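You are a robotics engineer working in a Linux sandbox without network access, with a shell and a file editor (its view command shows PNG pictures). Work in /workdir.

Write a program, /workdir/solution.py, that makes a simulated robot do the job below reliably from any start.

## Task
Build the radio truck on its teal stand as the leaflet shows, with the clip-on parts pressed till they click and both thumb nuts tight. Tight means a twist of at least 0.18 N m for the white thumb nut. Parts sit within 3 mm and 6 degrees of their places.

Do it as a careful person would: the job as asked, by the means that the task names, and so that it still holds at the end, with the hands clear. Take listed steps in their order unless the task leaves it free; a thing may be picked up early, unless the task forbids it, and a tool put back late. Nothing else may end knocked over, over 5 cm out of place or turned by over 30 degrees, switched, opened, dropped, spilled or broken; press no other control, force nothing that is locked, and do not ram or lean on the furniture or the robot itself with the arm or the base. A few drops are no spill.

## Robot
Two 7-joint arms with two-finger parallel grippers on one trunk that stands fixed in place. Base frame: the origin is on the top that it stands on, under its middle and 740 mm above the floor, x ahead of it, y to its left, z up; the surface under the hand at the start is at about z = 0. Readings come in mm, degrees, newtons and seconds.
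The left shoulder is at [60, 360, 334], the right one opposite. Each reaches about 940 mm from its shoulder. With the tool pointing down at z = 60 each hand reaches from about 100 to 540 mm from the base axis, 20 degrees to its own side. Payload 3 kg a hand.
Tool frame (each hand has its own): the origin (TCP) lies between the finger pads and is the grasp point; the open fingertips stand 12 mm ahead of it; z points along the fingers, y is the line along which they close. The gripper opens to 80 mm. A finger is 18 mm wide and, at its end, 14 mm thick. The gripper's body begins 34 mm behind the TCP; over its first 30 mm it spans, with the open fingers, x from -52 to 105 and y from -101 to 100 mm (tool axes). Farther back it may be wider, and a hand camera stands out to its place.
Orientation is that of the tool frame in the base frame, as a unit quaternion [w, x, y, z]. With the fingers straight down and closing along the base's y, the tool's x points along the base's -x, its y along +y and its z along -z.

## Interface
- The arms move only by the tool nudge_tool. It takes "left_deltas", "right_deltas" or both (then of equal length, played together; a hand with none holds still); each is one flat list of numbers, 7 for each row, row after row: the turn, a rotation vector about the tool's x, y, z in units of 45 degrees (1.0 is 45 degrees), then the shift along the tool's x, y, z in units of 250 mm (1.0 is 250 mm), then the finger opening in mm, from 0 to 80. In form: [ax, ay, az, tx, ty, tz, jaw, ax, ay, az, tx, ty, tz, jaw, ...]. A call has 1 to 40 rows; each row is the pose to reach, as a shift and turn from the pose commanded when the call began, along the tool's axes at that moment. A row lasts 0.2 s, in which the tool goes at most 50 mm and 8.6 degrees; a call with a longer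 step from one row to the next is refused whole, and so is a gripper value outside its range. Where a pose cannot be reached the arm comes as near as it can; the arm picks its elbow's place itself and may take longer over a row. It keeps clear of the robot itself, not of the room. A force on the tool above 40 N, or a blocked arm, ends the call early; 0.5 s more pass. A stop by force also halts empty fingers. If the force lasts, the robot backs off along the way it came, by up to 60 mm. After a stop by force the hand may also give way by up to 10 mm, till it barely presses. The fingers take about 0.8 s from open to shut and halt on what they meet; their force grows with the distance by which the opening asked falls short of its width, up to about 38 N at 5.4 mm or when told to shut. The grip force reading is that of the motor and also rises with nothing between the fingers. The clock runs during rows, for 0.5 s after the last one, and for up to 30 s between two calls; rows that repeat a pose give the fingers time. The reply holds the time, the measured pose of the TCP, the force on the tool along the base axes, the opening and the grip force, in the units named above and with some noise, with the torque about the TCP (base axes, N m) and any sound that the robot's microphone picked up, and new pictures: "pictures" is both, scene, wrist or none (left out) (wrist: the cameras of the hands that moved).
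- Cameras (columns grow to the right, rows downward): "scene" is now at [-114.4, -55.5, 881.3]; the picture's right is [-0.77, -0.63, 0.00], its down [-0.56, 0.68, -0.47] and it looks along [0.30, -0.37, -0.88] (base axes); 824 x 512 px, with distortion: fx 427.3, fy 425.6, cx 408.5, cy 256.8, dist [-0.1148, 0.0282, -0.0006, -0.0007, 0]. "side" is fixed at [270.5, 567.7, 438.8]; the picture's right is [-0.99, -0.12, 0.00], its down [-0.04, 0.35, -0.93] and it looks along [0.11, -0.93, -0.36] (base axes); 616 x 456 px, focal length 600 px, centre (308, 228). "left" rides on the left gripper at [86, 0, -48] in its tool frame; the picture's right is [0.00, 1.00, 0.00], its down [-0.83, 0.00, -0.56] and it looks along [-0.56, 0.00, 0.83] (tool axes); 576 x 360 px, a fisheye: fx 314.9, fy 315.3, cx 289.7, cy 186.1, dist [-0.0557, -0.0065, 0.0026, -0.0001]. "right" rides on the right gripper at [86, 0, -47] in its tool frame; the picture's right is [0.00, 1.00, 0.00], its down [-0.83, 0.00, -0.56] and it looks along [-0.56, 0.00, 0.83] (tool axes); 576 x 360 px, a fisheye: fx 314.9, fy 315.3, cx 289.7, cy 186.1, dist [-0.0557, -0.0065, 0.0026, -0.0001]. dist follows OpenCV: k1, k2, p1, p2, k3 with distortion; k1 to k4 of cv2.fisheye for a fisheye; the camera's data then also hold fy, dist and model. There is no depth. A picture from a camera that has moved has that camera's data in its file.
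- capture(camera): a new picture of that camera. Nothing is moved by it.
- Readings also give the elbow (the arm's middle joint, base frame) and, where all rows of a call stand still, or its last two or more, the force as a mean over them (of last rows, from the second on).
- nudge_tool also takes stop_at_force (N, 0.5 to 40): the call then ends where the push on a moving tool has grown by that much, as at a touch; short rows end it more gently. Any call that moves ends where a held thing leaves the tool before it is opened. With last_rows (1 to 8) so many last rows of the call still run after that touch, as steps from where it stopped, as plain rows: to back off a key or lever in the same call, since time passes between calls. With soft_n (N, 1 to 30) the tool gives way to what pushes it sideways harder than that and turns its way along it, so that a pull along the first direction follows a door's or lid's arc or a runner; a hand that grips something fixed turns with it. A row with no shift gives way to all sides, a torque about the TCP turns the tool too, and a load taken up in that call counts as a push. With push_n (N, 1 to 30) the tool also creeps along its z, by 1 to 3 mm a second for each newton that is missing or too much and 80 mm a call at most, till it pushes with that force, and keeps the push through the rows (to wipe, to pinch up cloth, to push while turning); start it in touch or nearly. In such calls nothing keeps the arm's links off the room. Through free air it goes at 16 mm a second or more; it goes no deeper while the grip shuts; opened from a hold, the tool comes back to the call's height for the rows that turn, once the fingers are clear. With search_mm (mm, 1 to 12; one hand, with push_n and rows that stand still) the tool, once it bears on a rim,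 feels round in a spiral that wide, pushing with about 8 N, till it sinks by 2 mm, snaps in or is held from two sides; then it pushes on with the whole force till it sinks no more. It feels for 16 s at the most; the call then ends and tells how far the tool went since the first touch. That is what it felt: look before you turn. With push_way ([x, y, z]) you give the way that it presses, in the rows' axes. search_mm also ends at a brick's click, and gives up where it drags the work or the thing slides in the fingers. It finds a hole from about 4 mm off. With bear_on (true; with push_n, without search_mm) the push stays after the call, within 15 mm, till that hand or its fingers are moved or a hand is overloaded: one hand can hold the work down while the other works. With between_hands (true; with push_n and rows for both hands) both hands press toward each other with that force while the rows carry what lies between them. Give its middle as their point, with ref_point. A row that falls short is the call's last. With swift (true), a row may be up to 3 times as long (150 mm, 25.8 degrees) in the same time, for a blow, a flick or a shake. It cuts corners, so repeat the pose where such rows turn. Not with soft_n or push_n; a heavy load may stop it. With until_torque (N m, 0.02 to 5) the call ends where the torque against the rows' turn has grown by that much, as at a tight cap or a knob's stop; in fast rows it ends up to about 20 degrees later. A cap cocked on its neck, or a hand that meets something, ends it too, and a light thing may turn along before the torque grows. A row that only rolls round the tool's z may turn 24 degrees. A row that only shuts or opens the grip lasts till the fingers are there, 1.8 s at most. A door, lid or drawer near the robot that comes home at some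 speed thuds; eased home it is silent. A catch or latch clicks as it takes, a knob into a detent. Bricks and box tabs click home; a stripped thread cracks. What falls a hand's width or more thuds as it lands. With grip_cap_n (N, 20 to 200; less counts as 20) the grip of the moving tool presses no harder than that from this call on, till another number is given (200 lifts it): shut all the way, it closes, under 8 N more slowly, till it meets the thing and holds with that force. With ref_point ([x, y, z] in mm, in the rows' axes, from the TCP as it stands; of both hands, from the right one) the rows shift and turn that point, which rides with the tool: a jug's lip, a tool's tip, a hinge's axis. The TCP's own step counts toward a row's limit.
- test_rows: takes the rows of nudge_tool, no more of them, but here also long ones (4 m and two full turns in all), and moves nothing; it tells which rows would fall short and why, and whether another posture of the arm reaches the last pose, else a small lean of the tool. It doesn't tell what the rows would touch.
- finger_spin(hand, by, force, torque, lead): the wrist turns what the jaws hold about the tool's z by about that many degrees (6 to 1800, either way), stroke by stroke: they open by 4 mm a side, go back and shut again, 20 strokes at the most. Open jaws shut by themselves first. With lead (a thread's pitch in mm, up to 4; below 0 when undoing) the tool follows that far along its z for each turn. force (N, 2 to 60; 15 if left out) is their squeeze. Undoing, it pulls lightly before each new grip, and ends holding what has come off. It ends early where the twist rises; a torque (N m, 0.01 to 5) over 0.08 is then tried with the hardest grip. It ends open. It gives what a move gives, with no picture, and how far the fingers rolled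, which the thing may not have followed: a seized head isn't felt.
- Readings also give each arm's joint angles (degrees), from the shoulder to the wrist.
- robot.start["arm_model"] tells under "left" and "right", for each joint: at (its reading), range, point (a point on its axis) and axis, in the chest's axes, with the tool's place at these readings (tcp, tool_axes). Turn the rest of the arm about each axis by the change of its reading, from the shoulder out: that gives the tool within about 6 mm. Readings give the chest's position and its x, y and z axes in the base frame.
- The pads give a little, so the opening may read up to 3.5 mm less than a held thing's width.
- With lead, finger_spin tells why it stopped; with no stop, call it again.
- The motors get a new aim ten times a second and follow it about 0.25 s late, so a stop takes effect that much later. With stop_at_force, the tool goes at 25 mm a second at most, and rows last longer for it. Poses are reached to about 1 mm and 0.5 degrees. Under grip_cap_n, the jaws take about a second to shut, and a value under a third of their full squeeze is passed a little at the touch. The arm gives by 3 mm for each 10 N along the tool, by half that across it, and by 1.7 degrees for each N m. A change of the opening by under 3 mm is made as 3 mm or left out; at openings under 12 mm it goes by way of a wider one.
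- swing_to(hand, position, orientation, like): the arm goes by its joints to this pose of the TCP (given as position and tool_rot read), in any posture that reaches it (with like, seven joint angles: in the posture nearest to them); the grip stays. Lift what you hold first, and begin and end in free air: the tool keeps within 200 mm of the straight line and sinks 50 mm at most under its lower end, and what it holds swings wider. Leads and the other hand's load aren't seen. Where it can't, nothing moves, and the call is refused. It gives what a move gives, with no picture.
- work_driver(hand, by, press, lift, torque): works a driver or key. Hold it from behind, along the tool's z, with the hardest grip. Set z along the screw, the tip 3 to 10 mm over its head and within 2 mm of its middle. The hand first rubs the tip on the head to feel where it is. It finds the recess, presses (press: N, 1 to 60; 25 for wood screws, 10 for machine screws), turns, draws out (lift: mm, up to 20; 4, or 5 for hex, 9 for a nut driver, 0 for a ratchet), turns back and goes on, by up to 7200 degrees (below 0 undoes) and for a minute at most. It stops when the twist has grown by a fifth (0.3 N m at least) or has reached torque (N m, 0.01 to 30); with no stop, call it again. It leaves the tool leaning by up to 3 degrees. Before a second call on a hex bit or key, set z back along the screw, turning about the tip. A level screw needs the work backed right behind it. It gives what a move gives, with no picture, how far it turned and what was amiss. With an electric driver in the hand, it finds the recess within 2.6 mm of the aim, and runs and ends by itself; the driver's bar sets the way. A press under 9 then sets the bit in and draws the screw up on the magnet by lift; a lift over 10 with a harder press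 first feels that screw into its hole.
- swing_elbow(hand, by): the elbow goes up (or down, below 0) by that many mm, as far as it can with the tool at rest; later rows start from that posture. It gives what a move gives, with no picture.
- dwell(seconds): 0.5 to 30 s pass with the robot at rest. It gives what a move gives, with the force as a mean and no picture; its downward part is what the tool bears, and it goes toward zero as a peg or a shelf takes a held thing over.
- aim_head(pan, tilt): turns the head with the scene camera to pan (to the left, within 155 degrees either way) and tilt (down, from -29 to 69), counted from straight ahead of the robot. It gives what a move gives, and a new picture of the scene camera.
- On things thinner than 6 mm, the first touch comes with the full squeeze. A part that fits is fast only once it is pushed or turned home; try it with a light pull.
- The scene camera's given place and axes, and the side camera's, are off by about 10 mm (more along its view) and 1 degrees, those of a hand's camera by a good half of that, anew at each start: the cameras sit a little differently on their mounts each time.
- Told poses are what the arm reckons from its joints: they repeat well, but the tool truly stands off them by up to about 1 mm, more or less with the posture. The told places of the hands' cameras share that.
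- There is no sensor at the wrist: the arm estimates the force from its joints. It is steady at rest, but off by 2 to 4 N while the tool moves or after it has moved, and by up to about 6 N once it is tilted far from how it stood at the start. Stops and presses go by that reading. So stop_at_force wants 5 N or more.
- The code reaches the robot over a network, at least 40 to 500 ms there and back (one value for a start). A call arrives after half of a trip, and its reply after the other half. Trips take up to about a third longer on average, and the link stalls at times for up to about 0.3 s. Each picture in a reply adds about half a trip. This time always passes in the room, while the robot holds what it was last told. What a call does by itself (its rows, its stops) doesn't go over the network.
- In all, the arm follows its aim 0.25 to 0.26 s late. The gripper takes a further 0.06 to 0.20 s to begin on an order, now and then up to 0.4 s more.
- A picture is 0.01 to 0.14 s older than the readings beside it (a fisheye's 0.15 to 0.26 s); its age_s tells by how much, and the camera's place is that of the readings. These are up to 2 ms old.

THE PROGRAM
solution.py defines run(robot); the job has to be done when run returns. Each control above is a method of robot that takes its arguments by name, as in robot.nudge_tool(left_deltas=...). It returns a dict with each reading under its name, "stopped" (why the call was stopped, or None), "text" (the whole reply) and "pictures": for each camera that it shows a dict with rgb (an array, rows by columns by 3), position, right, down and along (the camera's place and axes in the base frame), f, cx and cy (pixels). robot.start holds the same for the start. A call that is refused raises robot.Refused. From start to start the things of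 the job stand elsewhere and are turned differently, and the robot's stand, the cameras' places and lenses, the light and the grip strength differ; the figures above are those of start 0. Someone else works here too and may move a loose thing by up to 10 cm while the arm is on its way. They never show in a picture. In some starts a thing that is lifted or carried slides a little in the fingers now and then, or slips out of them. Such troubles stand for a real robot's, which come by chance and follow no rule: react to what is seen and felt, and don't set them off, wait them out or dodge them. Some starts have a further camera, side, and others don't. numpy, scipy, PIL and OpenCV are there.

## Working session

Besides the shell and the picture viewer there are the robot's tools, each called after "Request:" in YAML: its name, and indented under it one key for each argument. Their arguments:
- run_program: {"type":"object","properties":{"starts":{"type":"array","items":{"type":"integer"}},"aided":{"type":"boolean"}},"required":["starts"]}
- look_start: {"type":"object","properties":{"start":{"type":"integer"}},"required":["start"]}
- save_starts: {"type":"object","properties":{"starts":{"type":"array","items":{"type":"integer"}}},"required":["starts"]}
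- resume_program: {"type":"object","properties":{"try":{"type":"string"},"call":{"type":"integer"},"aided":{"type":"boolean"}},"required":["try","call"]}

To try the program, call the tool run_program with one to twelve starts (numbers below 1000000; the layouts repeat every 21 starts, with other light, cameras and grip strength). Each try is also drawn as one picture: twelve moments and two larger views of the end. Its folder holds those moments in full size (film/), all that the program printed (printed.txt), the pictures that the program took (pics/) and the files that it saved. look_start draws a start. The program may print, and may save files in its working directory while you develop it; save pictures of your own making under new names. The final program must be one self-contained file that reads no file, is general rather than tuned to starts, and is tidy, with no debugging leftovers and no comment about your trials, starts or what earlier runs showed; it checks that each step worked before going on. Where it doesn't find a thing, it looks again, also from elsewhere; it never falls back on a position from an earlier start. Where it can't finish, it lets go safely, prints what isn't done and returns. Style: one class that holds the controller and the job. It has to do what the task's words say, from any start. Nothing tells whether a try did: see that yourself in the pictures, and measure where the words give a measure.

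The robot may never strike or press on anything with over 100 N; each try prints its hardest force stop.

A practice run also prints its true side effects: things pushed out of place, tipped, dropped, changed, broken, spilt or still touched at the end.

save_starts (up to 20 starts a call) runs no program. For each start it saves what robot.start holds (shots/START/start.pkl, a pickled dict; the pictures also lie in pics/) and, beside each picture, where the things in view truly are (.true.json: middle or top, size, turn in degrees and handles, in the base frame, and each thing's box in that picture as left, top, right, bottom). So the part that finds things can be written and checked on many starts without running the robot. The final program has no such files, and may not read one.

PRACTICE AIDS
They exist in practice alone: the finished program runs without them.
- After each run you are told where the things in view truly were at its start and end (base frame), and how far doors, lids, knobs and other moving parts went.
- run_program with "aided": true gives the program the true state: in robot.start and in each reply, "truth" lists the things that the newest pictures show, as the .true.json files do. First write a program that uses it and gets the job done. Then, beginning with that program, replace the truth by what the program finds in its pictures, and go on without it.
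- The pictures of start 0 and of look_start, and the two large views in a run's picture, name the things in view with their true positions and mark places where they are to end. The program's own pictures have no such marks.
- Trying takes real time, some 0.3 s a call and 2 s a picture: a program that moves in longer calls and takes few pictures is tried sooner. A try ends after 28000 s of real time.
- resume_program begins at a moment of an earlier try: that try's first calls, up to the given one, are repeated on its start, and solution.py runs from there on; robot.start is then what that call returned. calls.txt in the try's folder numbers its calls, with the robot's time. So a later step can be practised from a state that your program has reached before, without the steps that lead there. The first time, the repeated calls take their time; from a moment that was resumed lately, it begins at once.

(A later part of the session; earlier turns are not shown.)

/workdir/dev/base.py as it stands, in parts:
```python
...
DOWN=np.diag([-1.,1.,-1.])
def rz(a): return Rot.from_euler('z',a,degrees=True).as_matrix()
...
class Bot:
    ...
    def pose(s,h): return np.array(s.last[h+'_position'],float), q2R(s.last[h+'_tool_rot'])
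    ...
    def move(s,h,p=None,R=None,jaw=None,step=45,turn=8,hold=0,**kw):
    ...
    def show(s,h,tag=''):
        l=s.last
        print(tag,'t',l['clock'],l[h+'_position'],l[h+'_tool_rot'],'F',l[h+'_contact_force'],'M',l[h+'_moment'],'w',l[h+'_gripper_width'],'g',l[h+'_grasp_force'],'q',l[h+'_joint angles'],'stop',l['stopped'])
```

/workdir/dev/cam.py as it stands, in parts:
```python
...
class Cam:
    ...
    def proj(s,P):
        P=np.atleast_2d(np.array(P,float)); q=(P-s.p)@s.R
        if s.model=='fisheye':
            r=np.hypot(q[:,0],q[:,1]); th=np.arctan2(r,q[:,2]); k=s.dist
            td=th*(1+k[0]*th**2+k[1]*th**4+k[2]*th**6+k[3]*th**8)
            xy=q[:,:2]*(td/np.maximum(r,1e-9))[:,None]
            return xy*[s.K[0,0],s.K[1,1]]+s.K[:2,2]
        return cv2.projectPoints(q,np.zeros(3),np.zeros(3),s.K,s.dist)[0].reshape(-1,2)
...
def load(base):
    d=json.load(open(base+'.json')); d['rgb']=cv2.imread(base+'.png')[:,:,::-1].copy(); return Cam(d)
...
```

Request:
run_program:
  starts: [1]

```text
start 1: the program ran to its end; ended at 99 s after 64 calls; force stops 0; side effects: none; picture: runs/004_start1/film.png
truly, at the start (base frame, mm): truck chassis middle [195.0, -251.0, 33.0], turned 110.0 degrees; truck battery middle [469.0, 296.0, 9.0], turned -65.0 degrees; plain axle middle [124.0, 156.0, 27.0], turned -150.0 degrees; geared axle middle [359.0, 279.0, 27.0], turned -130.0 degrees; truck body middle [342.0, -358.0, 18.0], turned 83.0 degrees; spare wheel middle [403.0, 153.0, 9.0], turned -148.0 degrees; truck motor middle [425.0, 62.0, 10.0], turned 23.0 degrees; radio receiver middle [214.0, 17.0, 8.0], turned 114.0 degrees; truck bumper middle [328.0, -166.0, 7.0], turned -1.0 degrees; bull bar middle [434.0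, -66.0, 13.0], turned -112.0 degrees; white thumb nut middle [402.0, -2.0, 7.0], turned 54.0 degrees; white thumb nut middle [182.0, -33.0, 7.0], turned -31.0 degrees; truck seat middle [243.0, -70.0, 17.0], turned -95.0 degrees; roll bar middle [219.0, 302.0, 6.0], turned 157.0 degrees; truck aerial middle [469.0, 158.0, 46.0], turned -107.0 degrees; exhaust stack middle [295.0, 126.0, 7.0], turned 124.0 degrees
truly, at the end (base frame, mm): truck chassis middle [195.0, -251.0, 33.0], turned 110.0 degrees; truck battery middle [469.0, 296.0, 9.0], turned -65.0 degrees; plain axle middle [124.0, 156.0, 27.0], turned -150.0 degrees; geared axle middle [359.0, 279.0, 27.0], turned -130.0 degrees; truck body middle [342.0, -358.0, 18.0], turned 83.0 degrees; spare wheel middle [403.0, 153.0, 9.0], turned -148.0 degrees; truck motor middle [425.0, 62.0, 10.0], turned 23.0 degrees; radio receiver middle [214.0, 17.0, 8.0], turned 114.0 degrees; truck bumper middle [328.0, -166.0, 7.0], turned -1.0 degrees; bull bar middle [434.0, -66.0, 13.0], turned -112.0 degrees; white thumb nut middle [402.0, -2.0, 7.0], turned 54.0 degrees; white thumb nut middle [182.0, -33.0, 7.0], turned -31.0 degrees; truck seat middle [243.0, -70.0, 17.0], turned -95.0 degrees; roll bar middle [219.0, 302.0, 6.0], turned 157.0 degrees; truck aerial middle [469.0, 158.0, 46.0], turned -107.0 degrees; exhaust stack middle [295.0, 126.0, 7.0], turned 124.0 degrees
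39.62198996543884
taken
```

```bash
cd /workdir; ls runs; cat runs/004*/printed.txt | head -30
```

```text
002_start1
003_start1
004_start1
39.62198996543884
taken
```

```bash
cd /workdir/dev; python3 -c "
import pickle,cv2,numpy as np
L=pickle.load(open('../runs/004_start1/log.pkl','rb'))
for l in L[:14]: print(l['tag'],l['pose'][0],l['pic']['position'],l['pose'][1].T@(l['pic']['position']-l['pose'][0]),l['q'],l['w'],l['pic']['age_s'])
ims=[L[i]['pic']['rgb'][:,:,::-1] for i in (1,3,8,10,12,15,17,22,26)]
cv2.imwrite('../m.png',np.vstack([np.hstack(ims[i:i+3]) for i in range(0,9,3)]))
"
```

```text
cal [270.1   0.4 166.9] [184.1   0.4 214.1] [ 86.    0.  -47.2] [39.6, -5.2, 20.6, 152.9, 3.5, 32.1, 57.2] 80.1 0.166
cal [303.5  -0.6 117.7] [217.2  -0.4 164.8] [ 86.3   0.2 -47.1] [36.9, 6.0, 18.3, 149.9, -4.6, 24.5, 59.3] 80.1 0.156
cal [305.7 -28.8 134. ] [249.8 -94.  181. ] [ 85.87449132   0.39981698 -47.01342241] [42.2, 6.4, 15.1, 145.5, -3.7, 28.1, 110.2] 80.1 0.162
cal [336.5 -37.1 133.7] [ 351.2 -121.4  180.6] [ 85.49926194   0.43047436 -47.03063789] [131.6, 36.5, -73.6, 136.6, 53.0, 45.8, 118.9] 80.1 0.153
cal [305.7  29.1 133.4] [250.3  94.9 180.5] [ 85.85092821  -0.12821698 -47.4005452 ] [129.5, -0.2, -76.2, 154.2, -0.1, 25.6, 3.5] 80.1 0.184
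cal [336.7  36.9 134.8] [351.7 121.4 181.6] [ 85.6888012   -0.09836774 -47.04157388] [117.3, 4.2, -66.5, 151.6, 8.5, 26.9, -56.9] 80.1 0.18
cal [ 3.556e+02 -2.000e-01  1.168e+02] [297.4  -0.3 195.7] [ 86.05741372   0.13910324 -46.97405874] [103.4, 31.8, -59.5, 127.9, 48.2, 67.3, 10.9] 80.1 0.186
cal [214.3   0.  183.5] [1.211e+02 1.000e-01 2.148e+02] [ 8.63618748e+01  2.14008600e-02 -4.69847435e+01] [88.3, -13.1, -21.4, 158.4, -26.5, 32.6, 89.5] 80.1 0.177
cal [3.443e+02 2.000e-01 9.100e+01] [2.737e+02 2.000e-01 1.590e+02] [ 85.93744736   0.27415396 -47.14912492] [79.4, 18.1, -29.1, 136.7, 31.5, 41.9, 24.5] 80.1 0.185
jaw [330.5   0.9 250.3] [244.5   0.9 297.3] [ 85.8108137    0.24927776 -47.34387091] [86.6, -12.4, -33.6, 143.4, -9.4, 47.2, 60.3] 60.1 0.181
jaw [330.5   1.  250.2] [244.5   0.9 297.2] [ 85.8112141    0.14927876 -47.34367171] [86.6, -12.4, -33.6, 143.4, -9.4, 47.2, 60.3] 40.0 0.174
jaw [330.5   0.9 250.2] [244.5   0.9 297.2] [ 85.8108137    0.24927776 -47.34387091] [86.6, -12.4, -33.6, 143.4, -9.4, 47.2, 60.3] 20.0 0.171
jaw [330.5   1.  250.1] [244.5   0.9 297.1] [ 85.8112141    0.14927876 -47.34367171] [86.6, -12.3, -33.6, 143.4, -9.4, 47.2, 60.3] 0.0 0.168
jaw [330.5   1.  250. ] [244.5   0.9 297. ] [ 85.8112141    0.14927876 -47.34367171] [86.6, -12.3, -33.6, 143.4, -9.4, 47.1, 60.3] 79.8 0.164
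```

View /workdir/m.png

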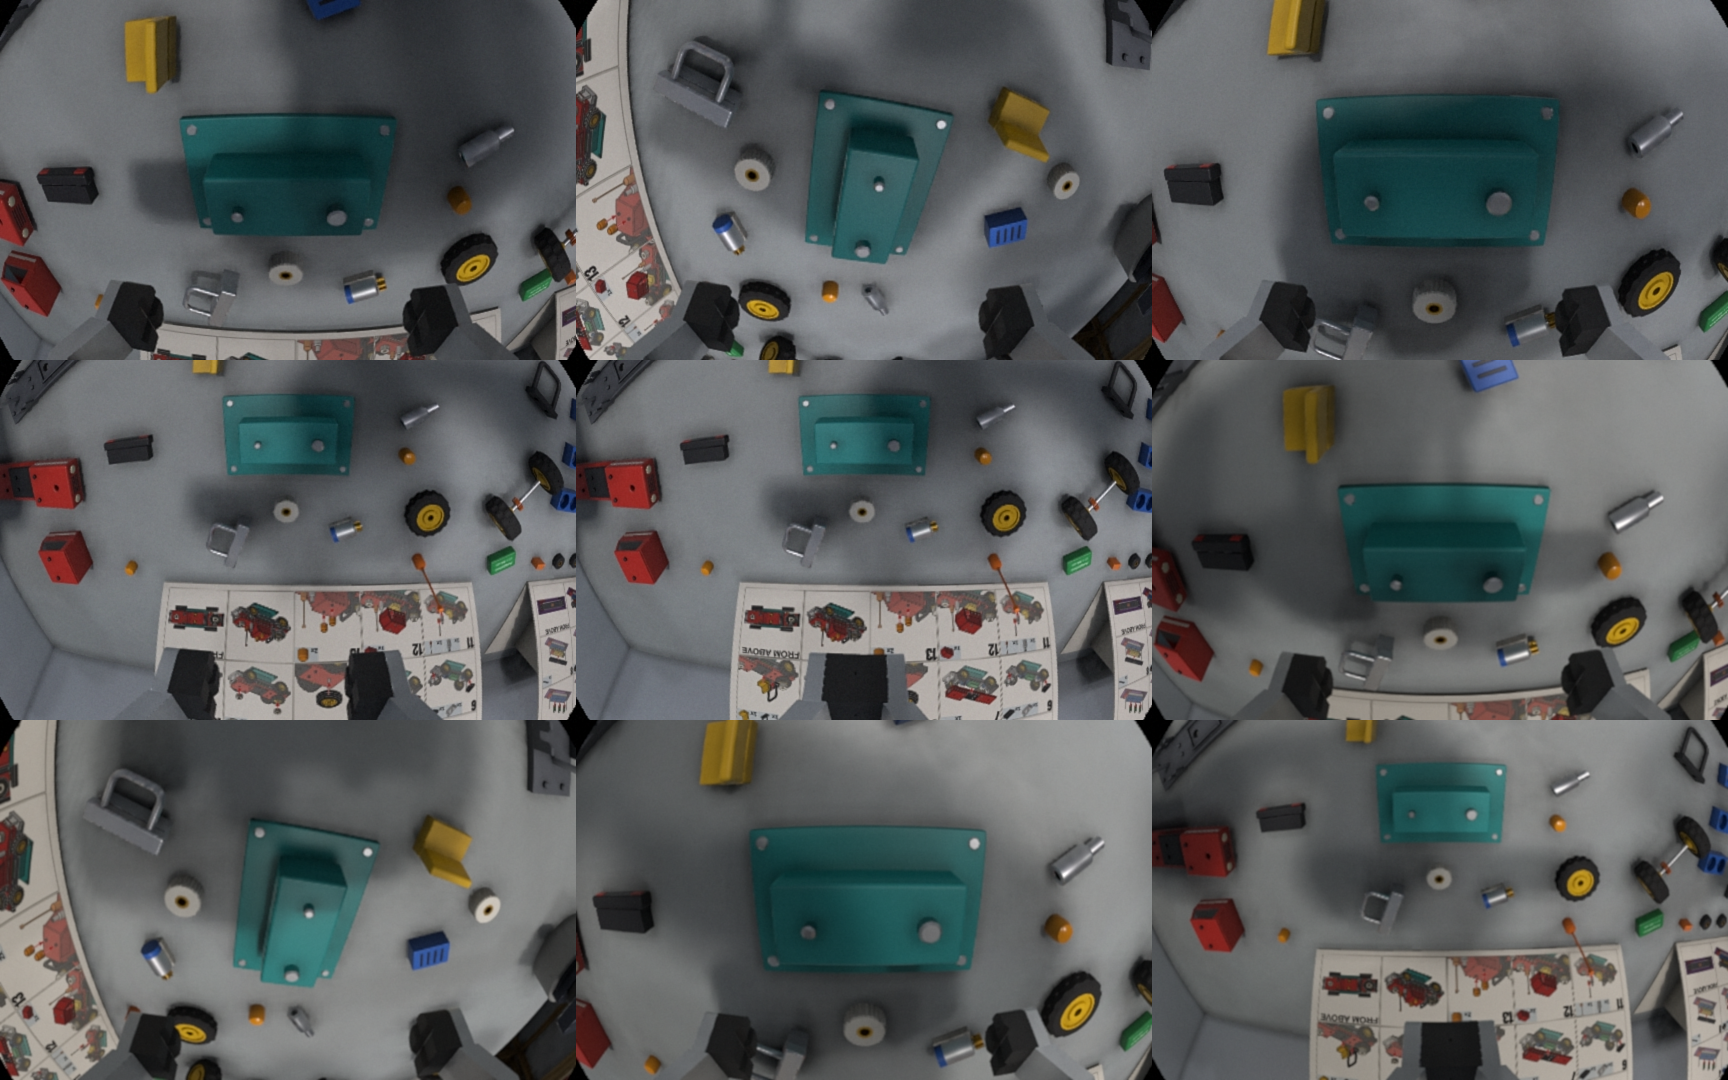

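```bash
cd /workdir/dev; cat > geo.py <<'EOF'
import numpy as np, cv2, pickle
from scipy.spatial import ConvexHull
from scipy.spatial.transform import Rotation as Rot
from cam import Cam
from base import rz,ry,rx,DOWN,q2R
def frame(p=(0,0,0),R=np.eye(3)):
    T=np.eye(4); T[:3,:3]=R; T[:3,3]=p; return T
def app(T,P): return np.asarray(P,float)@T[:3,:3].T+T[:3,3]
inv=np.linalg.inv
def twist(v):
    return frame(v[:3],Rot.from_rotvec(v[3:6]).as_matrix())
def box(x0,x1,y0,y1,z0,z1,c): return (np.array([[x,y,z] for x in(x0,x1) for y in(y0,y1) for z in(z0,z1)],float),c)
def rod(a,b,r,c,r2=None,n=20):
    a=np.array(a,float); b=np.array(b,float); d=(b-a)/np.linalg.norm(b-a)
    u=np.cross(d,[1,0,0] if abs(d[0])<0.9 else [0,1,0]); u/=np.linalg.norm(u); v=np.cross(d,u)
    t=np.arange(n)*2*np.pi/n; ring=(np.outer(np.cos(t),u)+np.outer(np.sin(t),v))*(1+3.3/n**2)
    return (np.vstack([a+r*ring,b+(r if r2 is None else r2)*ring]),c)
def peg(x,y,z0,z1,r,c,r2=None,n=20): return rod((x,y,z0),(x,y,z1),r,c,r2,n)
def slab(xz,y0,y1,c): return (np.array([[x,y,z] for x,z in xz for y in (y0,y1)],float),c)
class Shape:
    def __init__(s,solids,step=1.5):
        s.colours=[c for _,c in solids]; s.V=np.vstack([v for v,_ in solids]); s.planes=[]
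        I=[];J=[];Tt=[];N1=[];N2=[];S=[]; off=0
        for k,(v,_) in enumerate(solids):
            h=ConvexHull(v); eq=h.equations
            s.planes.append(eq[np.unique(np.round(eq,4)+0.,axis=0,return_index=True)[1]])
            for f,nb in enumerate(h.neighbors):
                for m,g in enumerate(nb):
                    if g>f and eq[f,:3]@eq[g,:3]<0.9999:
                        i,j=np.delete(h.simplices[f],m); n=max(1,int(round(np.linalg.norm(v[i]-v[j])/step)))
                        for t in (np.arange(n)+.5)/n: I.append(i+off);J.append(j+off);Tt.append(t);N1.append(eq[f,:3]);N2.append(eq[g,:3]);S.append(k)
            off+=len(v)
        I,J,Tt,N1,N2,S=map(np.array,(I,J,Tt,N1,N2,S))
        s.eq=np.vstack(s.planes); s.first=np.cumsum([0]+[len(p) for p in s.planes[:-1]])
        P=s.V[I]*(1-Tt[:,None])+s.V[J]*Tt[:,None]
        depth=np.maximum.reduceat(P@s.eq[:,:3].T+s.eq[:,3],s.first,axis=1); depth[np.arange(len(P)),S]=9
        keep=depth.min(1)>-0.05
        same=np.array(s.colours)[S][:,None]==np.array(s.colours)[None]
        for a,b in((N1,N2),(N2,N1)):
            Q=P+0.3*b-0.1*a
            dq=np.maximum.reduceat(Q@s.eq[:,:3].T+s.eq[:,3],s.first,axis=1)
            Q=P+0.3*b+0.2*a
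            do=np.maximum.reduceat(Q@s.eq[:,:3].T+s.eq[:,3],s.first,axis=1)
            keep&=~(((dq<0)&same).any(1)&(do.min(1)>0))
        s.I,s.J,s.t,s.N1,s.N2,s.S,s.P=I[keep],J[keep],Tt[keep],N1[keep],N2[keep],S[keep],P[keep]
        s.D=s.V[s.J]-s.V[s.I]; s.D/=np.linalg.norm(s.D,axis=1)[:,None]
        s.sharp=(s.N1*s.N2).sum(1)<0.87
    def cast(s,o,d):
        "entry and exit of rays o+t d for each solid"
        den=d@s.eq[:,:3].T; num=-(np.atleast_2d(o)@s.eq[:,:3].T+s.eq[:,3])
        den=np.where(abs(den)<1e-9,1e-9,den); t=num/den
        tin=np.maximum.reduceat(np.where(den<0,t,-1e9),s.first,axis=1); tout=np.minimum.reduceat(np.where(den>0,t,1e9),s.first,axis=1)
        return tin,tout
    def hides(s,P,eye,margin=0.4):
        d=eye-P; L=np.linalg.norm(d,axis=1)[:,None]; tin,tout=s.cast(P,d/L)
        return ((tout-np.maximum(tin,0)>margin)&(tin<L)).any(1)
    def seen(s,eye):
        f1=((eye-s.P)*s.N1).sum(1)>0; f2=((eye-s.P)*s.N2).sum(1)>0
        k=np.flatnonzero((f1^f2)|(f1&f2&s.sharp))
        return k[~s.hides(s.P[k],eye)]
def measure(cam,img,P,D,reach):
    uv=cam.proj(P); tg=cam.proj(P+0.1*D)-uv; tg/=np.linalg.norm(tg,axis=1)[:,None]+1e-9; n=np.c_[-tg[:,1],tg[:,0]]
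    g=np.stack([((cam.proj(P+0.05*e)-uv)*n).sum(1)/0.05 for e in np.eye(3)],1)
    o=np.arange(-reach-1,reach+1.01,0.5); pts=uv[:,None]+n[:,None]*o[None,:,None]
    prof=sum(cv2.remap(img,(pts[...,0]+k*tg[:,:1]).astype(np.float32),(pts[...,1]+k*tg[:,1:]).astype(np.float32),cv2.INTER_LINEAR) for k in(-1.2,0,1.2))/3
    gr=np.linalg.norm(prof[:,2:]-prof[:,:-2],axis=2); oo=o[1:-1]
    mid=gr[:,1:-1]; peak=(mid>=gr[:,:-2])&(mid>=gr[:,2:])
    sc=np.sqrt(mid)*peak*np.exp(-0.5*(oo[1:-1]/(0.7*reach))**2); k=sc.argmax(1)+1; a=np.arange(len(P))
    l,m,r=gr[a,k-1],gr[a,k],gr[a,k+1]; d=oo[k]+0.25*(l-r)/np.minimum(l-2*m+r,-1e-6)
    H,W=img.shape[:2]; ok=(sc.max(1)>0)&(uv[:,0]>reach+2)&(uv[:,0]<W-reach-3)&(uv[:,1]>reach+2)&(uv[:,1]<H-reach-3)&(np.hypot(uv[:,0]-W/2,uv[:,1]-H/2)<305)
    w=ok*m**2/(m**2+7.**2)
    return uv,n,g,np.where(ok,d,0),w
def prep(rgb): return cv2.GaussianBlur(rgb.astype(np.float32),(0,0),0.6)
NOM=None
def corrected(pic,X):
    c=Cam(pic); T=frame(c.p,c.R)@X; c.p=T[:3,3]; c.R=T[:3,:3]; c.T=T; return c
def overlay(cam,shape,T,zoom=4,pad=14,size=None,gain=None,draw=True):
    k=shape.seen(app(inv(T),cam.p)); uv=cam.proj(app(T,shape.P[k]))
    lo=uv.min(0)-pad; hi=uv.max(0)+pad
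    if size: zoom=min(size[0]/(hi-lo)[0],size[1]/(hi-lo)[1]); c=(lo+hi)/2; lo=c-np.array(size)/zoom/2; wh=size
    else: wh=tuple(((hi-lo)*zoom).astype(int))
    M=np.array([[zoom,0,-lo[0]*zoom],[0,zoom,-lo[1]*zoom]])
    im=cv2.warpAffine(cam.rgb,M,tuple(map(int,wh)),flags=cv2.INTER_CUBIC)[:,:,::-1]
    im=np.clip(255*(im/max(np.percentile(im,99.5),1))**0.75,0,255).astype(np.uint8).copy()
    if draw:
        for p in (uv-lo)*zoom: cv2.circle(im,(int(p[0]*16),int(p[1]*16)),14,(255,0,255),-1,cv2.LINE_AA,4)
    return im
def sheet(ims,cols,path):
    h=max(i.shape[0] for i in ims); w=max(i.shape[1] for i in ims)
    ims=[cv2.copyMakeBorder(i,0,h-i.shape[0],0,w-i.shape[1],0) for i in ims]
    ims+= [np.zeros_like(ims[0])]*(-len(ims)%cols)
    cv2.imwrite(path,np.vstack([np.hstack(ims[i:i+cols]) for i in range(0,len(ims),cols)]))
def bundle(build,par,free,views,poses,X,free_X=(),dof=(0,1,5),reaches=(10,8,6,4,3,2,2,2),quiet=False,step=1.5):
    """views: (pic, hand key, pose key[, tool pose]); fits sizes, poses and hand-eye"""
    par=dict(par); pk=list(poses); xk=list(free_X); imgs=[prep(v[0]['rgb']) for v in views]
    n=len(free)+6*len(pk)+6*len(xk)
    for reach in reaches:
        sh=Shape(build(par),step); dV=[]
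        for f in free:
            q=dict(par); q[f]+=0.01; dV.append((np.vstack([v for v,_ in build(q)])-sh.V)/0.01)
        A=[];B=[];W=[];own=[]
        for vi,(v,img) in enumerate(zip(views,imgs)):
            cam=corrected(v[0],X[v[1]]); T=poses[v[2]]; k=sh.seen(app(inv(T),cam.p))
            if len(k)==0: continue
            P=app(T,sh.P[k]); uv,nn,g,d,w=measure(cam,img,P,sh.D[k]@T[:3,:3].T,reach)
            if len(v)<4 or not v[3]: w=w*((uv[:,1]<275)|((abs(uv[:,0]-288)<105)))
            J=np.zeros((len(k),n))
            for a,dv in enumerate(dV): J[:,a]=(((dv[sh.I[k]]*(1-sh.t[k,None])+dv[sh.J[k]]*sh.t[k,None])@T[:3,:3].T)*g).sum(1)
            o=len(free)+6*pk.index(v[2]); J[:,o:o+3]=g; J[:,o+3:o+6]=np.cross(P-T[:3,3],g)
            if v[1] in xk:
                o=len(free)+6*len(pk)+6*xk.index(v[1]); J[:,o:o+3]=-g@cam.R; J[:,o+3:o+6]=-np.cross(P-cam.p,g)@cam.R
            A.append(J);B.append(d);W.append(w);own.append(np.full(len(d),vi))
        A,B,W,own=map(np.concatenate,(A,B,W,own)); x=np.zeros(n)
        lam=np.r_[[0.5]*len(free),np.tile([0.01 if i in dof else 1e12 for i in range(6)],len(pk)),np.tile([.01]*3+[10]*3,len(xk))]
        for it in range(6):
            r=B-A@x; w=W/(1+(r/max(0.5,reach*0.25))**2)**2
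            x=np.linalg.solve(A.T@(A*w[:,None])+np.diag(lam),A.T@(w*B))
        for a,f in enumerate(free): par[f]+=x[a]
        for a,k in enumerate(pk):
            v=x[len(free)+6*a:][:6]; T=poses[k].copy(); T[:3,:3]=Rot.from_rotvec(v[3:]).as_matrix()@T[:3,:3]; T[:3,3]+=v[:3]; poses[k]=T
        for a,k in enumerate(xk): X[k]=X[k]@twist(x[len(free)+6*len(pk)+6*a:][:6])
    if not quiet:
        print('med px',[round(float(np.median(abs(r[(own==i)&(W>0.4)]))),2) for i in range(len(views)) if ((own==i)&(W>0.4)).any()])
        print({f:round(float(par[f]),2) for f in free})
        for k in pk: print(' pose',k,poses[k][:3,3].round(2),Rot.from_matrix(poses[k][:3,:3]).as_euler('ZYX',degrees=True).round(2))
        for k in xk: print(' X',k,X[k][:3,3].round(2),Rot.from_matrix(X[k][:3,:3]).as_rotvec(degrees=True).round(3))
    return par
EOF
cat > t_stand.py <<'EOF'
from geo import *
from cam import tri
L=[l for l in pickle.load(open('../runs/004_start1/log.pkl','rb')) if l['tag']=='cal']
def stand(p):
    return [box(-p['a'],p['a'],-p['b'],p['b'],0,p['h'],'teal'),box(-p['c']+p['o'],p['c']+p['o'],-p['d'],p['d'],p['h'],p['H'],'teal'),
      peg(p['x1'],0,p['H'],p['h1'],p['r1'],'steel'),peg(p['x2'],0,p['H'],p['h2'],p['r2'],'steel')]+[peg(i*p['sx'],j*p['sy'],p['h'],p['h']+p['sh'],p['sr'],'steel') for i in(-1,1) for j in (-1,1)]
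par=dict(a=60,b=40,h=4,c=42,o=0,d=16,H=32,x1=-24,x2=24,h1=38,h2=38,r1=4.5,r2=3,sx=53,sy=33,sh=0.6,sr=3)
X={'left':np.eye(4),'right':np.eye(4)}
poses={'left':frame([330,0,0],rz(-90)),'right':frame([330,0,0],rz(-90))}
views=[(l['pic'],l['hand'],l['hand']) for l in L]
par=bundle(stand,par,[],views,poses,X,free_X=X,reaches=(20,15,12))
par=bundle(stand,par,list(par),views,poses,X,free_X=X,reaches=(12,10,8,6,4,3,2,2,2,2),dof=(0,1,2,5))
sh=Shape(stand(par))
sheet([overlay(corrected(views[i][0],X[views[i][1]]),sh,poses[views[i][1]],size=(640,460)) for i in(1,3,13,17)],2,'../m.png')
EOF
time python3 t_stand.py
```

```text
med px [0.67, 0.8, 0.92, 1.15, 0.89, 1.19, 1.21, 0.72, 0.82, 1.06, 0.94, 0.85, 1.01, 0.78, 1.25, 0.72, 0.67, 0.74]
{}
 pose left [324.35   0.35   0.  ] [-89.67  -0.    -0.  ]
 pose right [3.2577e+02 2.4000e-01 0.0000e+00] [-90.15  -0.     0.  ]
 X left [2.62 0.28 9.59] [-0.644 -0.152 -0.572]
 X right [-3.26 -3.8   5.07] [-0.475  0.894  0.201]
med px [0.32, 0.28, 0.38, 0.34, 0.36, 0.27, 0.29, 0.26, 0.41, 0.42, 0.32, 0.37, 0.35, 0.31, 0.3, 0.38, 0.35, 0.65]
{'a': 59.63, 'b': 39.86, 'h': 5.09, 'c': 41.58, 'o': -0.02, 'd': 18.78, 'H': 32.37, 'x1': -25.04, 'x2': 25.13, 'h1': 39.28, 'h2': 39.2, 'r1': 4.91, 'r2': 2.91, 'sx': 52.98, 'sy': 32.99, 'sh': 1.06, 'sr': 2.58}
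 pose left [3.2452e+02 2.3000e-01 8.1000e-01] [-89.8  -0.   -0. ]
 pose right [3.2608e+02 3.0000e-02 5.6000e-01] [-90.18  -0.     0.  ]
 X left [2.55 0.51 8.23] [-0.842 -0.163 -0.387]
 X right [-3.   -2.78  3.6 ] [-0.404  0.79   0.202]
real	0m1.967s
user	0m3.386s
sys	0m0.127s
```

View /workdir/m.png

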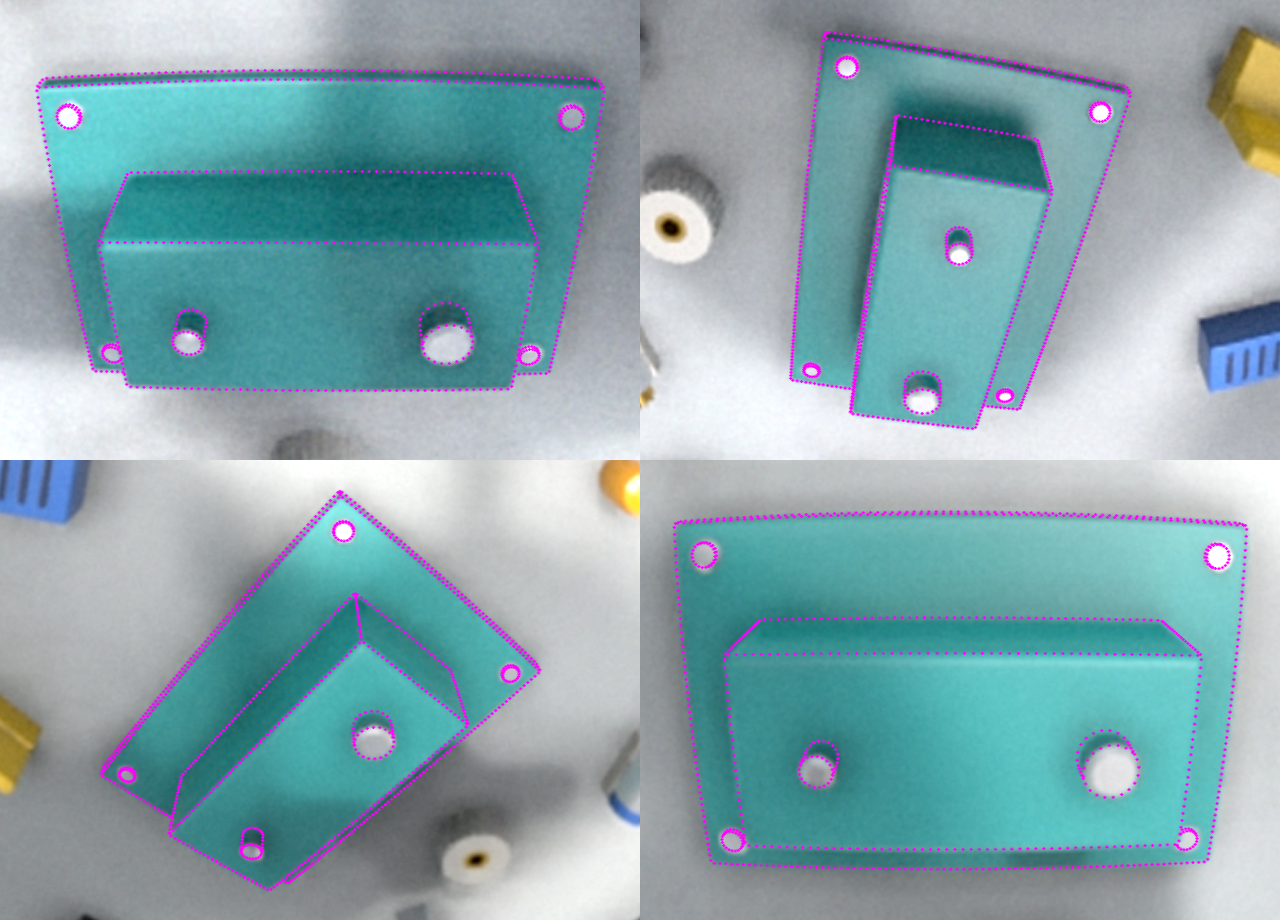

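```bash
cd /workdir/dev; cat > ../solution.py <<'EOF'
import sys, os, pickle, time
sys.path.insert(0,'/workdir/dev')
from base import *
LOG=[]
def run(robot):
    b=Bot(robot); t0=time.time()
    def view(h,t,yaw,z,off,tag=''):
        R=rz(yaw)@DOWN
        p=np.array([t[0],t[1],z])+rz(yaw)@np.array([off,0,0])
        p0=b.pose(h)[0]
        b.move(h,[p0[0],p0[1],max(p0[2],125)])
        b.move(h,[p[0],p[1],125],R)
        r=b.move(h,p,R,hold=2,pictures='wrist')
        if r['stopped']: b.show(h,tag)
        LOG.append(dict(tag=tag,hand=h,pic=r['pictures'][h],pose=b.pose(h),q=b.last[h+'_joint angles'],w=b.last[h+'_gripper_width']))
    b.move('left',[400,330,300])
    h='right'
    b.move(h,[350,-200,200])
    for tag,t,z,off,yaws in [('bumper',(328,-166),40,35,(-60,30,120,180)),('bull',(434,-66),55,25,(-100,-40,60,140,200)),('cab',(485,-320),80,35,(-60,30,120,200)),
        ('body',(350,-290),65,30,(0,90,180)),('body',(335,-410),65,30,(0,180)),('body',(342,-358),100,20,(0,90,180,-80)),
        ('chassis',(170,-185),85,20,(20,110,200)),('chassis',(220,-315),85,20,(20,110,200)),('chassis',(195,-251),110,20,(20,110,200,-70)),
        ('seat',(243,-70),60,30,(-70,10,100,180)),('nut',(182,-33),50,35,(0,90,180)),('receiver',(214,17),45,35,(-60,20,110,180)),('motor',(425,62),50,35,(-70,60,120,180)),
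        ('exhaust',(295,126),45,35,(-40,30,120,200)),('beacon',(337,122),45,35,(-50,40,130))]:
        for yaw in yaws: view(h,t,yaw,z,off,tag)
    b.move(h,[300,0,250]); b.move(h,[300,-400,300],DOWN)
    h='left'
    b.move(h,[300,250,200])
    for tag,t,z,off,yaws in [('roll',(219,302),50,35,(-150,-60,30,100)),('geared',(359,279),85,30,(-130,-40,50)),('plain',(124,156),85,30,(-150,-60,30)),('wheel',(403,153),60,35,(-150,-80,90)),
        ('battery',(469,296),75,30,(-150,-70,90)),('aerial',(469,158),115,10,(-170,-90,90))]:
        for yaw in yaws: view(h,t,yaw,z,off,tag)
    pickle.dump(LOG,open('log.pkl','wb'))
EOF
```

```text
(no output)
```

Request:
run_program:
  starts: [1]

```text
start 1: the program ran to its end; ended at 325 s after 224 calls; force stops 0; side effects: pressed on wallx- with the arm or base; picture: runs/005_start1/film.png
truly, at the start (base frame, mm): truck chassis middle [195.0, -251.0, 33.0], turned 110.0 degrees; truck battery middle [469.0, 296.0, 9.0], turned -65.0 degrees; plain axle middle [124.0, 156.0, 27.0], turned -150.0 degrees; geared axle middle [359.0, 279.0, 27.0], turned -130.0 degrees; truck body middle [342.0, -358.0, 18.0], turned 83.0 degrees; spare wheel middle [403.0, 153.0, 9.0], turned -148.0 degrees; truck motor middle [425.0, 62.0, 10.0], turned 23.0 degrees; radio receiver middle [214.0, 17.0, 8.0], turned 114.0 degrees; truck bumper middle [328.0, -166.0, 7.0], turned -1.0 degrees; bull bar middle [434.0, -66.0, 13.0], turned -112.0 degrees; white thumb nut middle [402.0, -2.0, 7.0], turned 54.0 degrees; white thumb nut middle [182.0, -33.0, 7.0], turned -31.0 degrees; truck seat middle [243.0, -70.0, 17.0], turned -95.0 degrees; roll bar middle [219.0, 302.0, 6.0], turned 157.0 degrees; truck aerial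 middle [469.0, 158.0, 46.0], turned -107.0 degrees; exhaust stack middle [295.0, 126.0, 7.0], turned 124.0 degrees
truly, at the end (base frame, mm): truck chassis middle [195.0, -251.0, 33.0], turned 110.0 degrees; truck battery middle [469.0, 296.0, 9.0], turned -65.0 degrees; plain axle middle [124.0, 156.0, 27.0], turned -150.0 degrees; geared axle middle [359.0, 279.0, 27.0], turned -130.0 degrees; truck body middle [342.0, -358.0, 18.0], turned 83.0 degrees; spare wheel middle [403.0, 153.0, 9.0], turned -148.0 degrees; truck motor middle [425.0, 62.0, 10.0], turned 23.0 degrees; radio receiver middle [214.0, 17.0, 8.0], turned 114.0 degrees; truck bumper middle [328.0, -166.0, 7.0], turned -1.0 degrees; bull bar middle [434.0, -66.0, 13.0], turned -112.0 degrees; white thumb nut middle [402.0, -2.0, 7.0], turned 54.0 degrees; white thumb nut middle [182.0, -33.0, 7.0], turned -31.0 degrees; truck seat middle [243.0, -70.0, 17.0], turned -95.0 degrees; roll bar middle [219.0, 302.0, 6.0], turned 157.0 degrees; truck aerial middle [469.0, 158.0, 46.0], turned -107.0 degrees; exhaust stack middle [295.0, 126.0, 7.0], turned 124.0 degrees
bull t 41.3 [432.4, -56.7, 123.1] [0.019, 0.579, 0.815, -0.006] F [0.0, -1.0, 1.3] M [0.07, -0.19, 0.04] w 80.1 g 0.0 q [-37.9, 43.1, 75.1, 136.1, -62.4, 51.2, -207.4] stop stopped in row 2 (right hand): the arm was blocked (forearm on something outside); the commanded pose is now the measured one
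bull t 45.8 [425.3, -27.8, 135.7] [0.059, 0.51, 0.858, -0.003] F [0.4, -0.7, 1.6] M [0.07, -0.16, -0.03] w 80.1 g 0.0 q [-35.9, 52.9, 80.7, 133.6, -72.7, 63.0, -207.5] stop stopped in row 2 (right hand): the arm was blocked (forearm on something outside); the commanded pose is now the measured one
cab t 61.9 [409.0, -73.4, 109.5] [0.002, 0.982, 0.186, 0.006] F [1.0, -0.3, 0.6] M [0.05, 0.05, -0.07] w 80.1 g 0.0 q [-41.2, 40.7, 74.5, 141.7, -63.2, 45.4, -119.0] stop stopped in row 2 (right hand): the arm was blocked (forearm on something outside); the commanded pose is now the measured one
cab t 65.2 [409.0, -74.6, 112.9] [0.001, 0.988, 0.155, 0.006] F [0.3, 1.4, 0.7] M [-0.29, 0.13, -0.04] w 80.1 g 0.0 q [-41.9, 39.8, 75.1, 142.1, -62.1, 44.9, -116.0] stop stopped in row 2 (right hand): the arm was blocked; the commanded pose is now the measured one
cab t 68.4 [407.4, -73.9, 115.4] [0.0, 0.989, 0.15, 0.006] F [0.5, 0.7, 0.7] M [-0.12, 0.06, -0.04] w 80.1 g 0.0 q [-42.2, 39.6, 75.7, 142.4, -61.6, 44.9, -115.5] stop stopped in row 2 (right hand): the arm was blocked (forearm on something outside); the commanded pose is now the measured one
cab t 71.5 [404.7, -72.1, 119.7] [0.0, 0.988, 0.154, 0.007] F [0.7, 0.8, 1.0] M [-0.02, -0.04, -0.05] w 80.1 g 0.1 q [-42.8, 39.3, 76.9, 142.6, -61.1, 45.1, -115.9] stop stopped in row 2 (right hand): the arm was blocked (forearm on something outside); the commanded pose is now the measured one
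body t 75.1 [401.8, -69.0, 125.3] [0.0, 0.985, 0.172, 0.007] F [0.3, 0.4, 0.8] M [0.01, -0.12, -0.01] w 80.1 g 0.0 q [-43.5, 39.2, 78.4, 142.9, -60.5, 45.8, -117.7] stop stopped in row 2 (right hand): the arm was blocked (forearm on something outside); the commanded pose is now the measured one
```

```bash
cd /workdir/dev; cat > crop.py <<'EOF'
from geo import *
import sys
X={'left':twist(np.r_[2.55,0.51,8.23,np.radians([-0.842,-0.163,-0.387])]),'right':twist(np.r_[-3.,-2.78,3.6,np.radians([-0.404,0.79,0.202])])}
def crop(cam,P,half,size=400):
    "pinhole view aimed at P, upright"
    P=np.array(P,float); d=P-cam.p; d/=np.linalg.norm(d); r=np.cross(d,[0,0,1]); r/=np.linalg.norm(r); u=np.cross(d,r)
    a=np.linspace(-half,half,size); A,B=np.meshgrid(a,a)
    uv=cam.proj(P+A.reshape(-1,1)*r+B.reshape(-1,1)*u).reshape(size,size,2).astype(np.float32)
    im=cv2.remap(cam.rgb,uv[...,0],uv[...,1],cv2.INTER_CUBIC)[:,:,::-1]
    return np.clip(255*(im/max(np.percentile(im,99.5),1))**0.7,0,255).astype(np.uint8)
if __name__=='__main__':
    L=pickle.load(open('../runs/005_start1/log.pkl','rb'))
    C={'bumper':((328,-166,7),38),'bull':((434,-66,12),40),'seat':((243,-70,15),32),'receiver':((214,17,8),26),'motor':((425,62,10),26),'exhaust':((295,126,7),28),'roll':((219,302,6),46),'geared':((359,279,27),66),'wheel':((403,153,9),34),'nut':((182,-33,7),20),'beacon':((337,122,8),16),'battery':((469,296,9),34),'aerial':((469,158,46),50),'plain':((124,156,27),66)}
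    for k,tags in enumerate([['bumper','bull','seat','motor'],['receiver','exhaust','roll','geared','wheel','nut'],['beacon','battery','aerial','plain']]):
        ims=[]
        for t in tags: ims+=[crop(corrected(l['pic'],X[l['hand']]),*C[t],size=340) for l in L if l['tag']==t][:4]
        sheet(ims,4 if k==0 else 5 if k==1 else 6,f'../m{k+1}.png')
EOF
python3 crop.py
```

```text
(no output)
```

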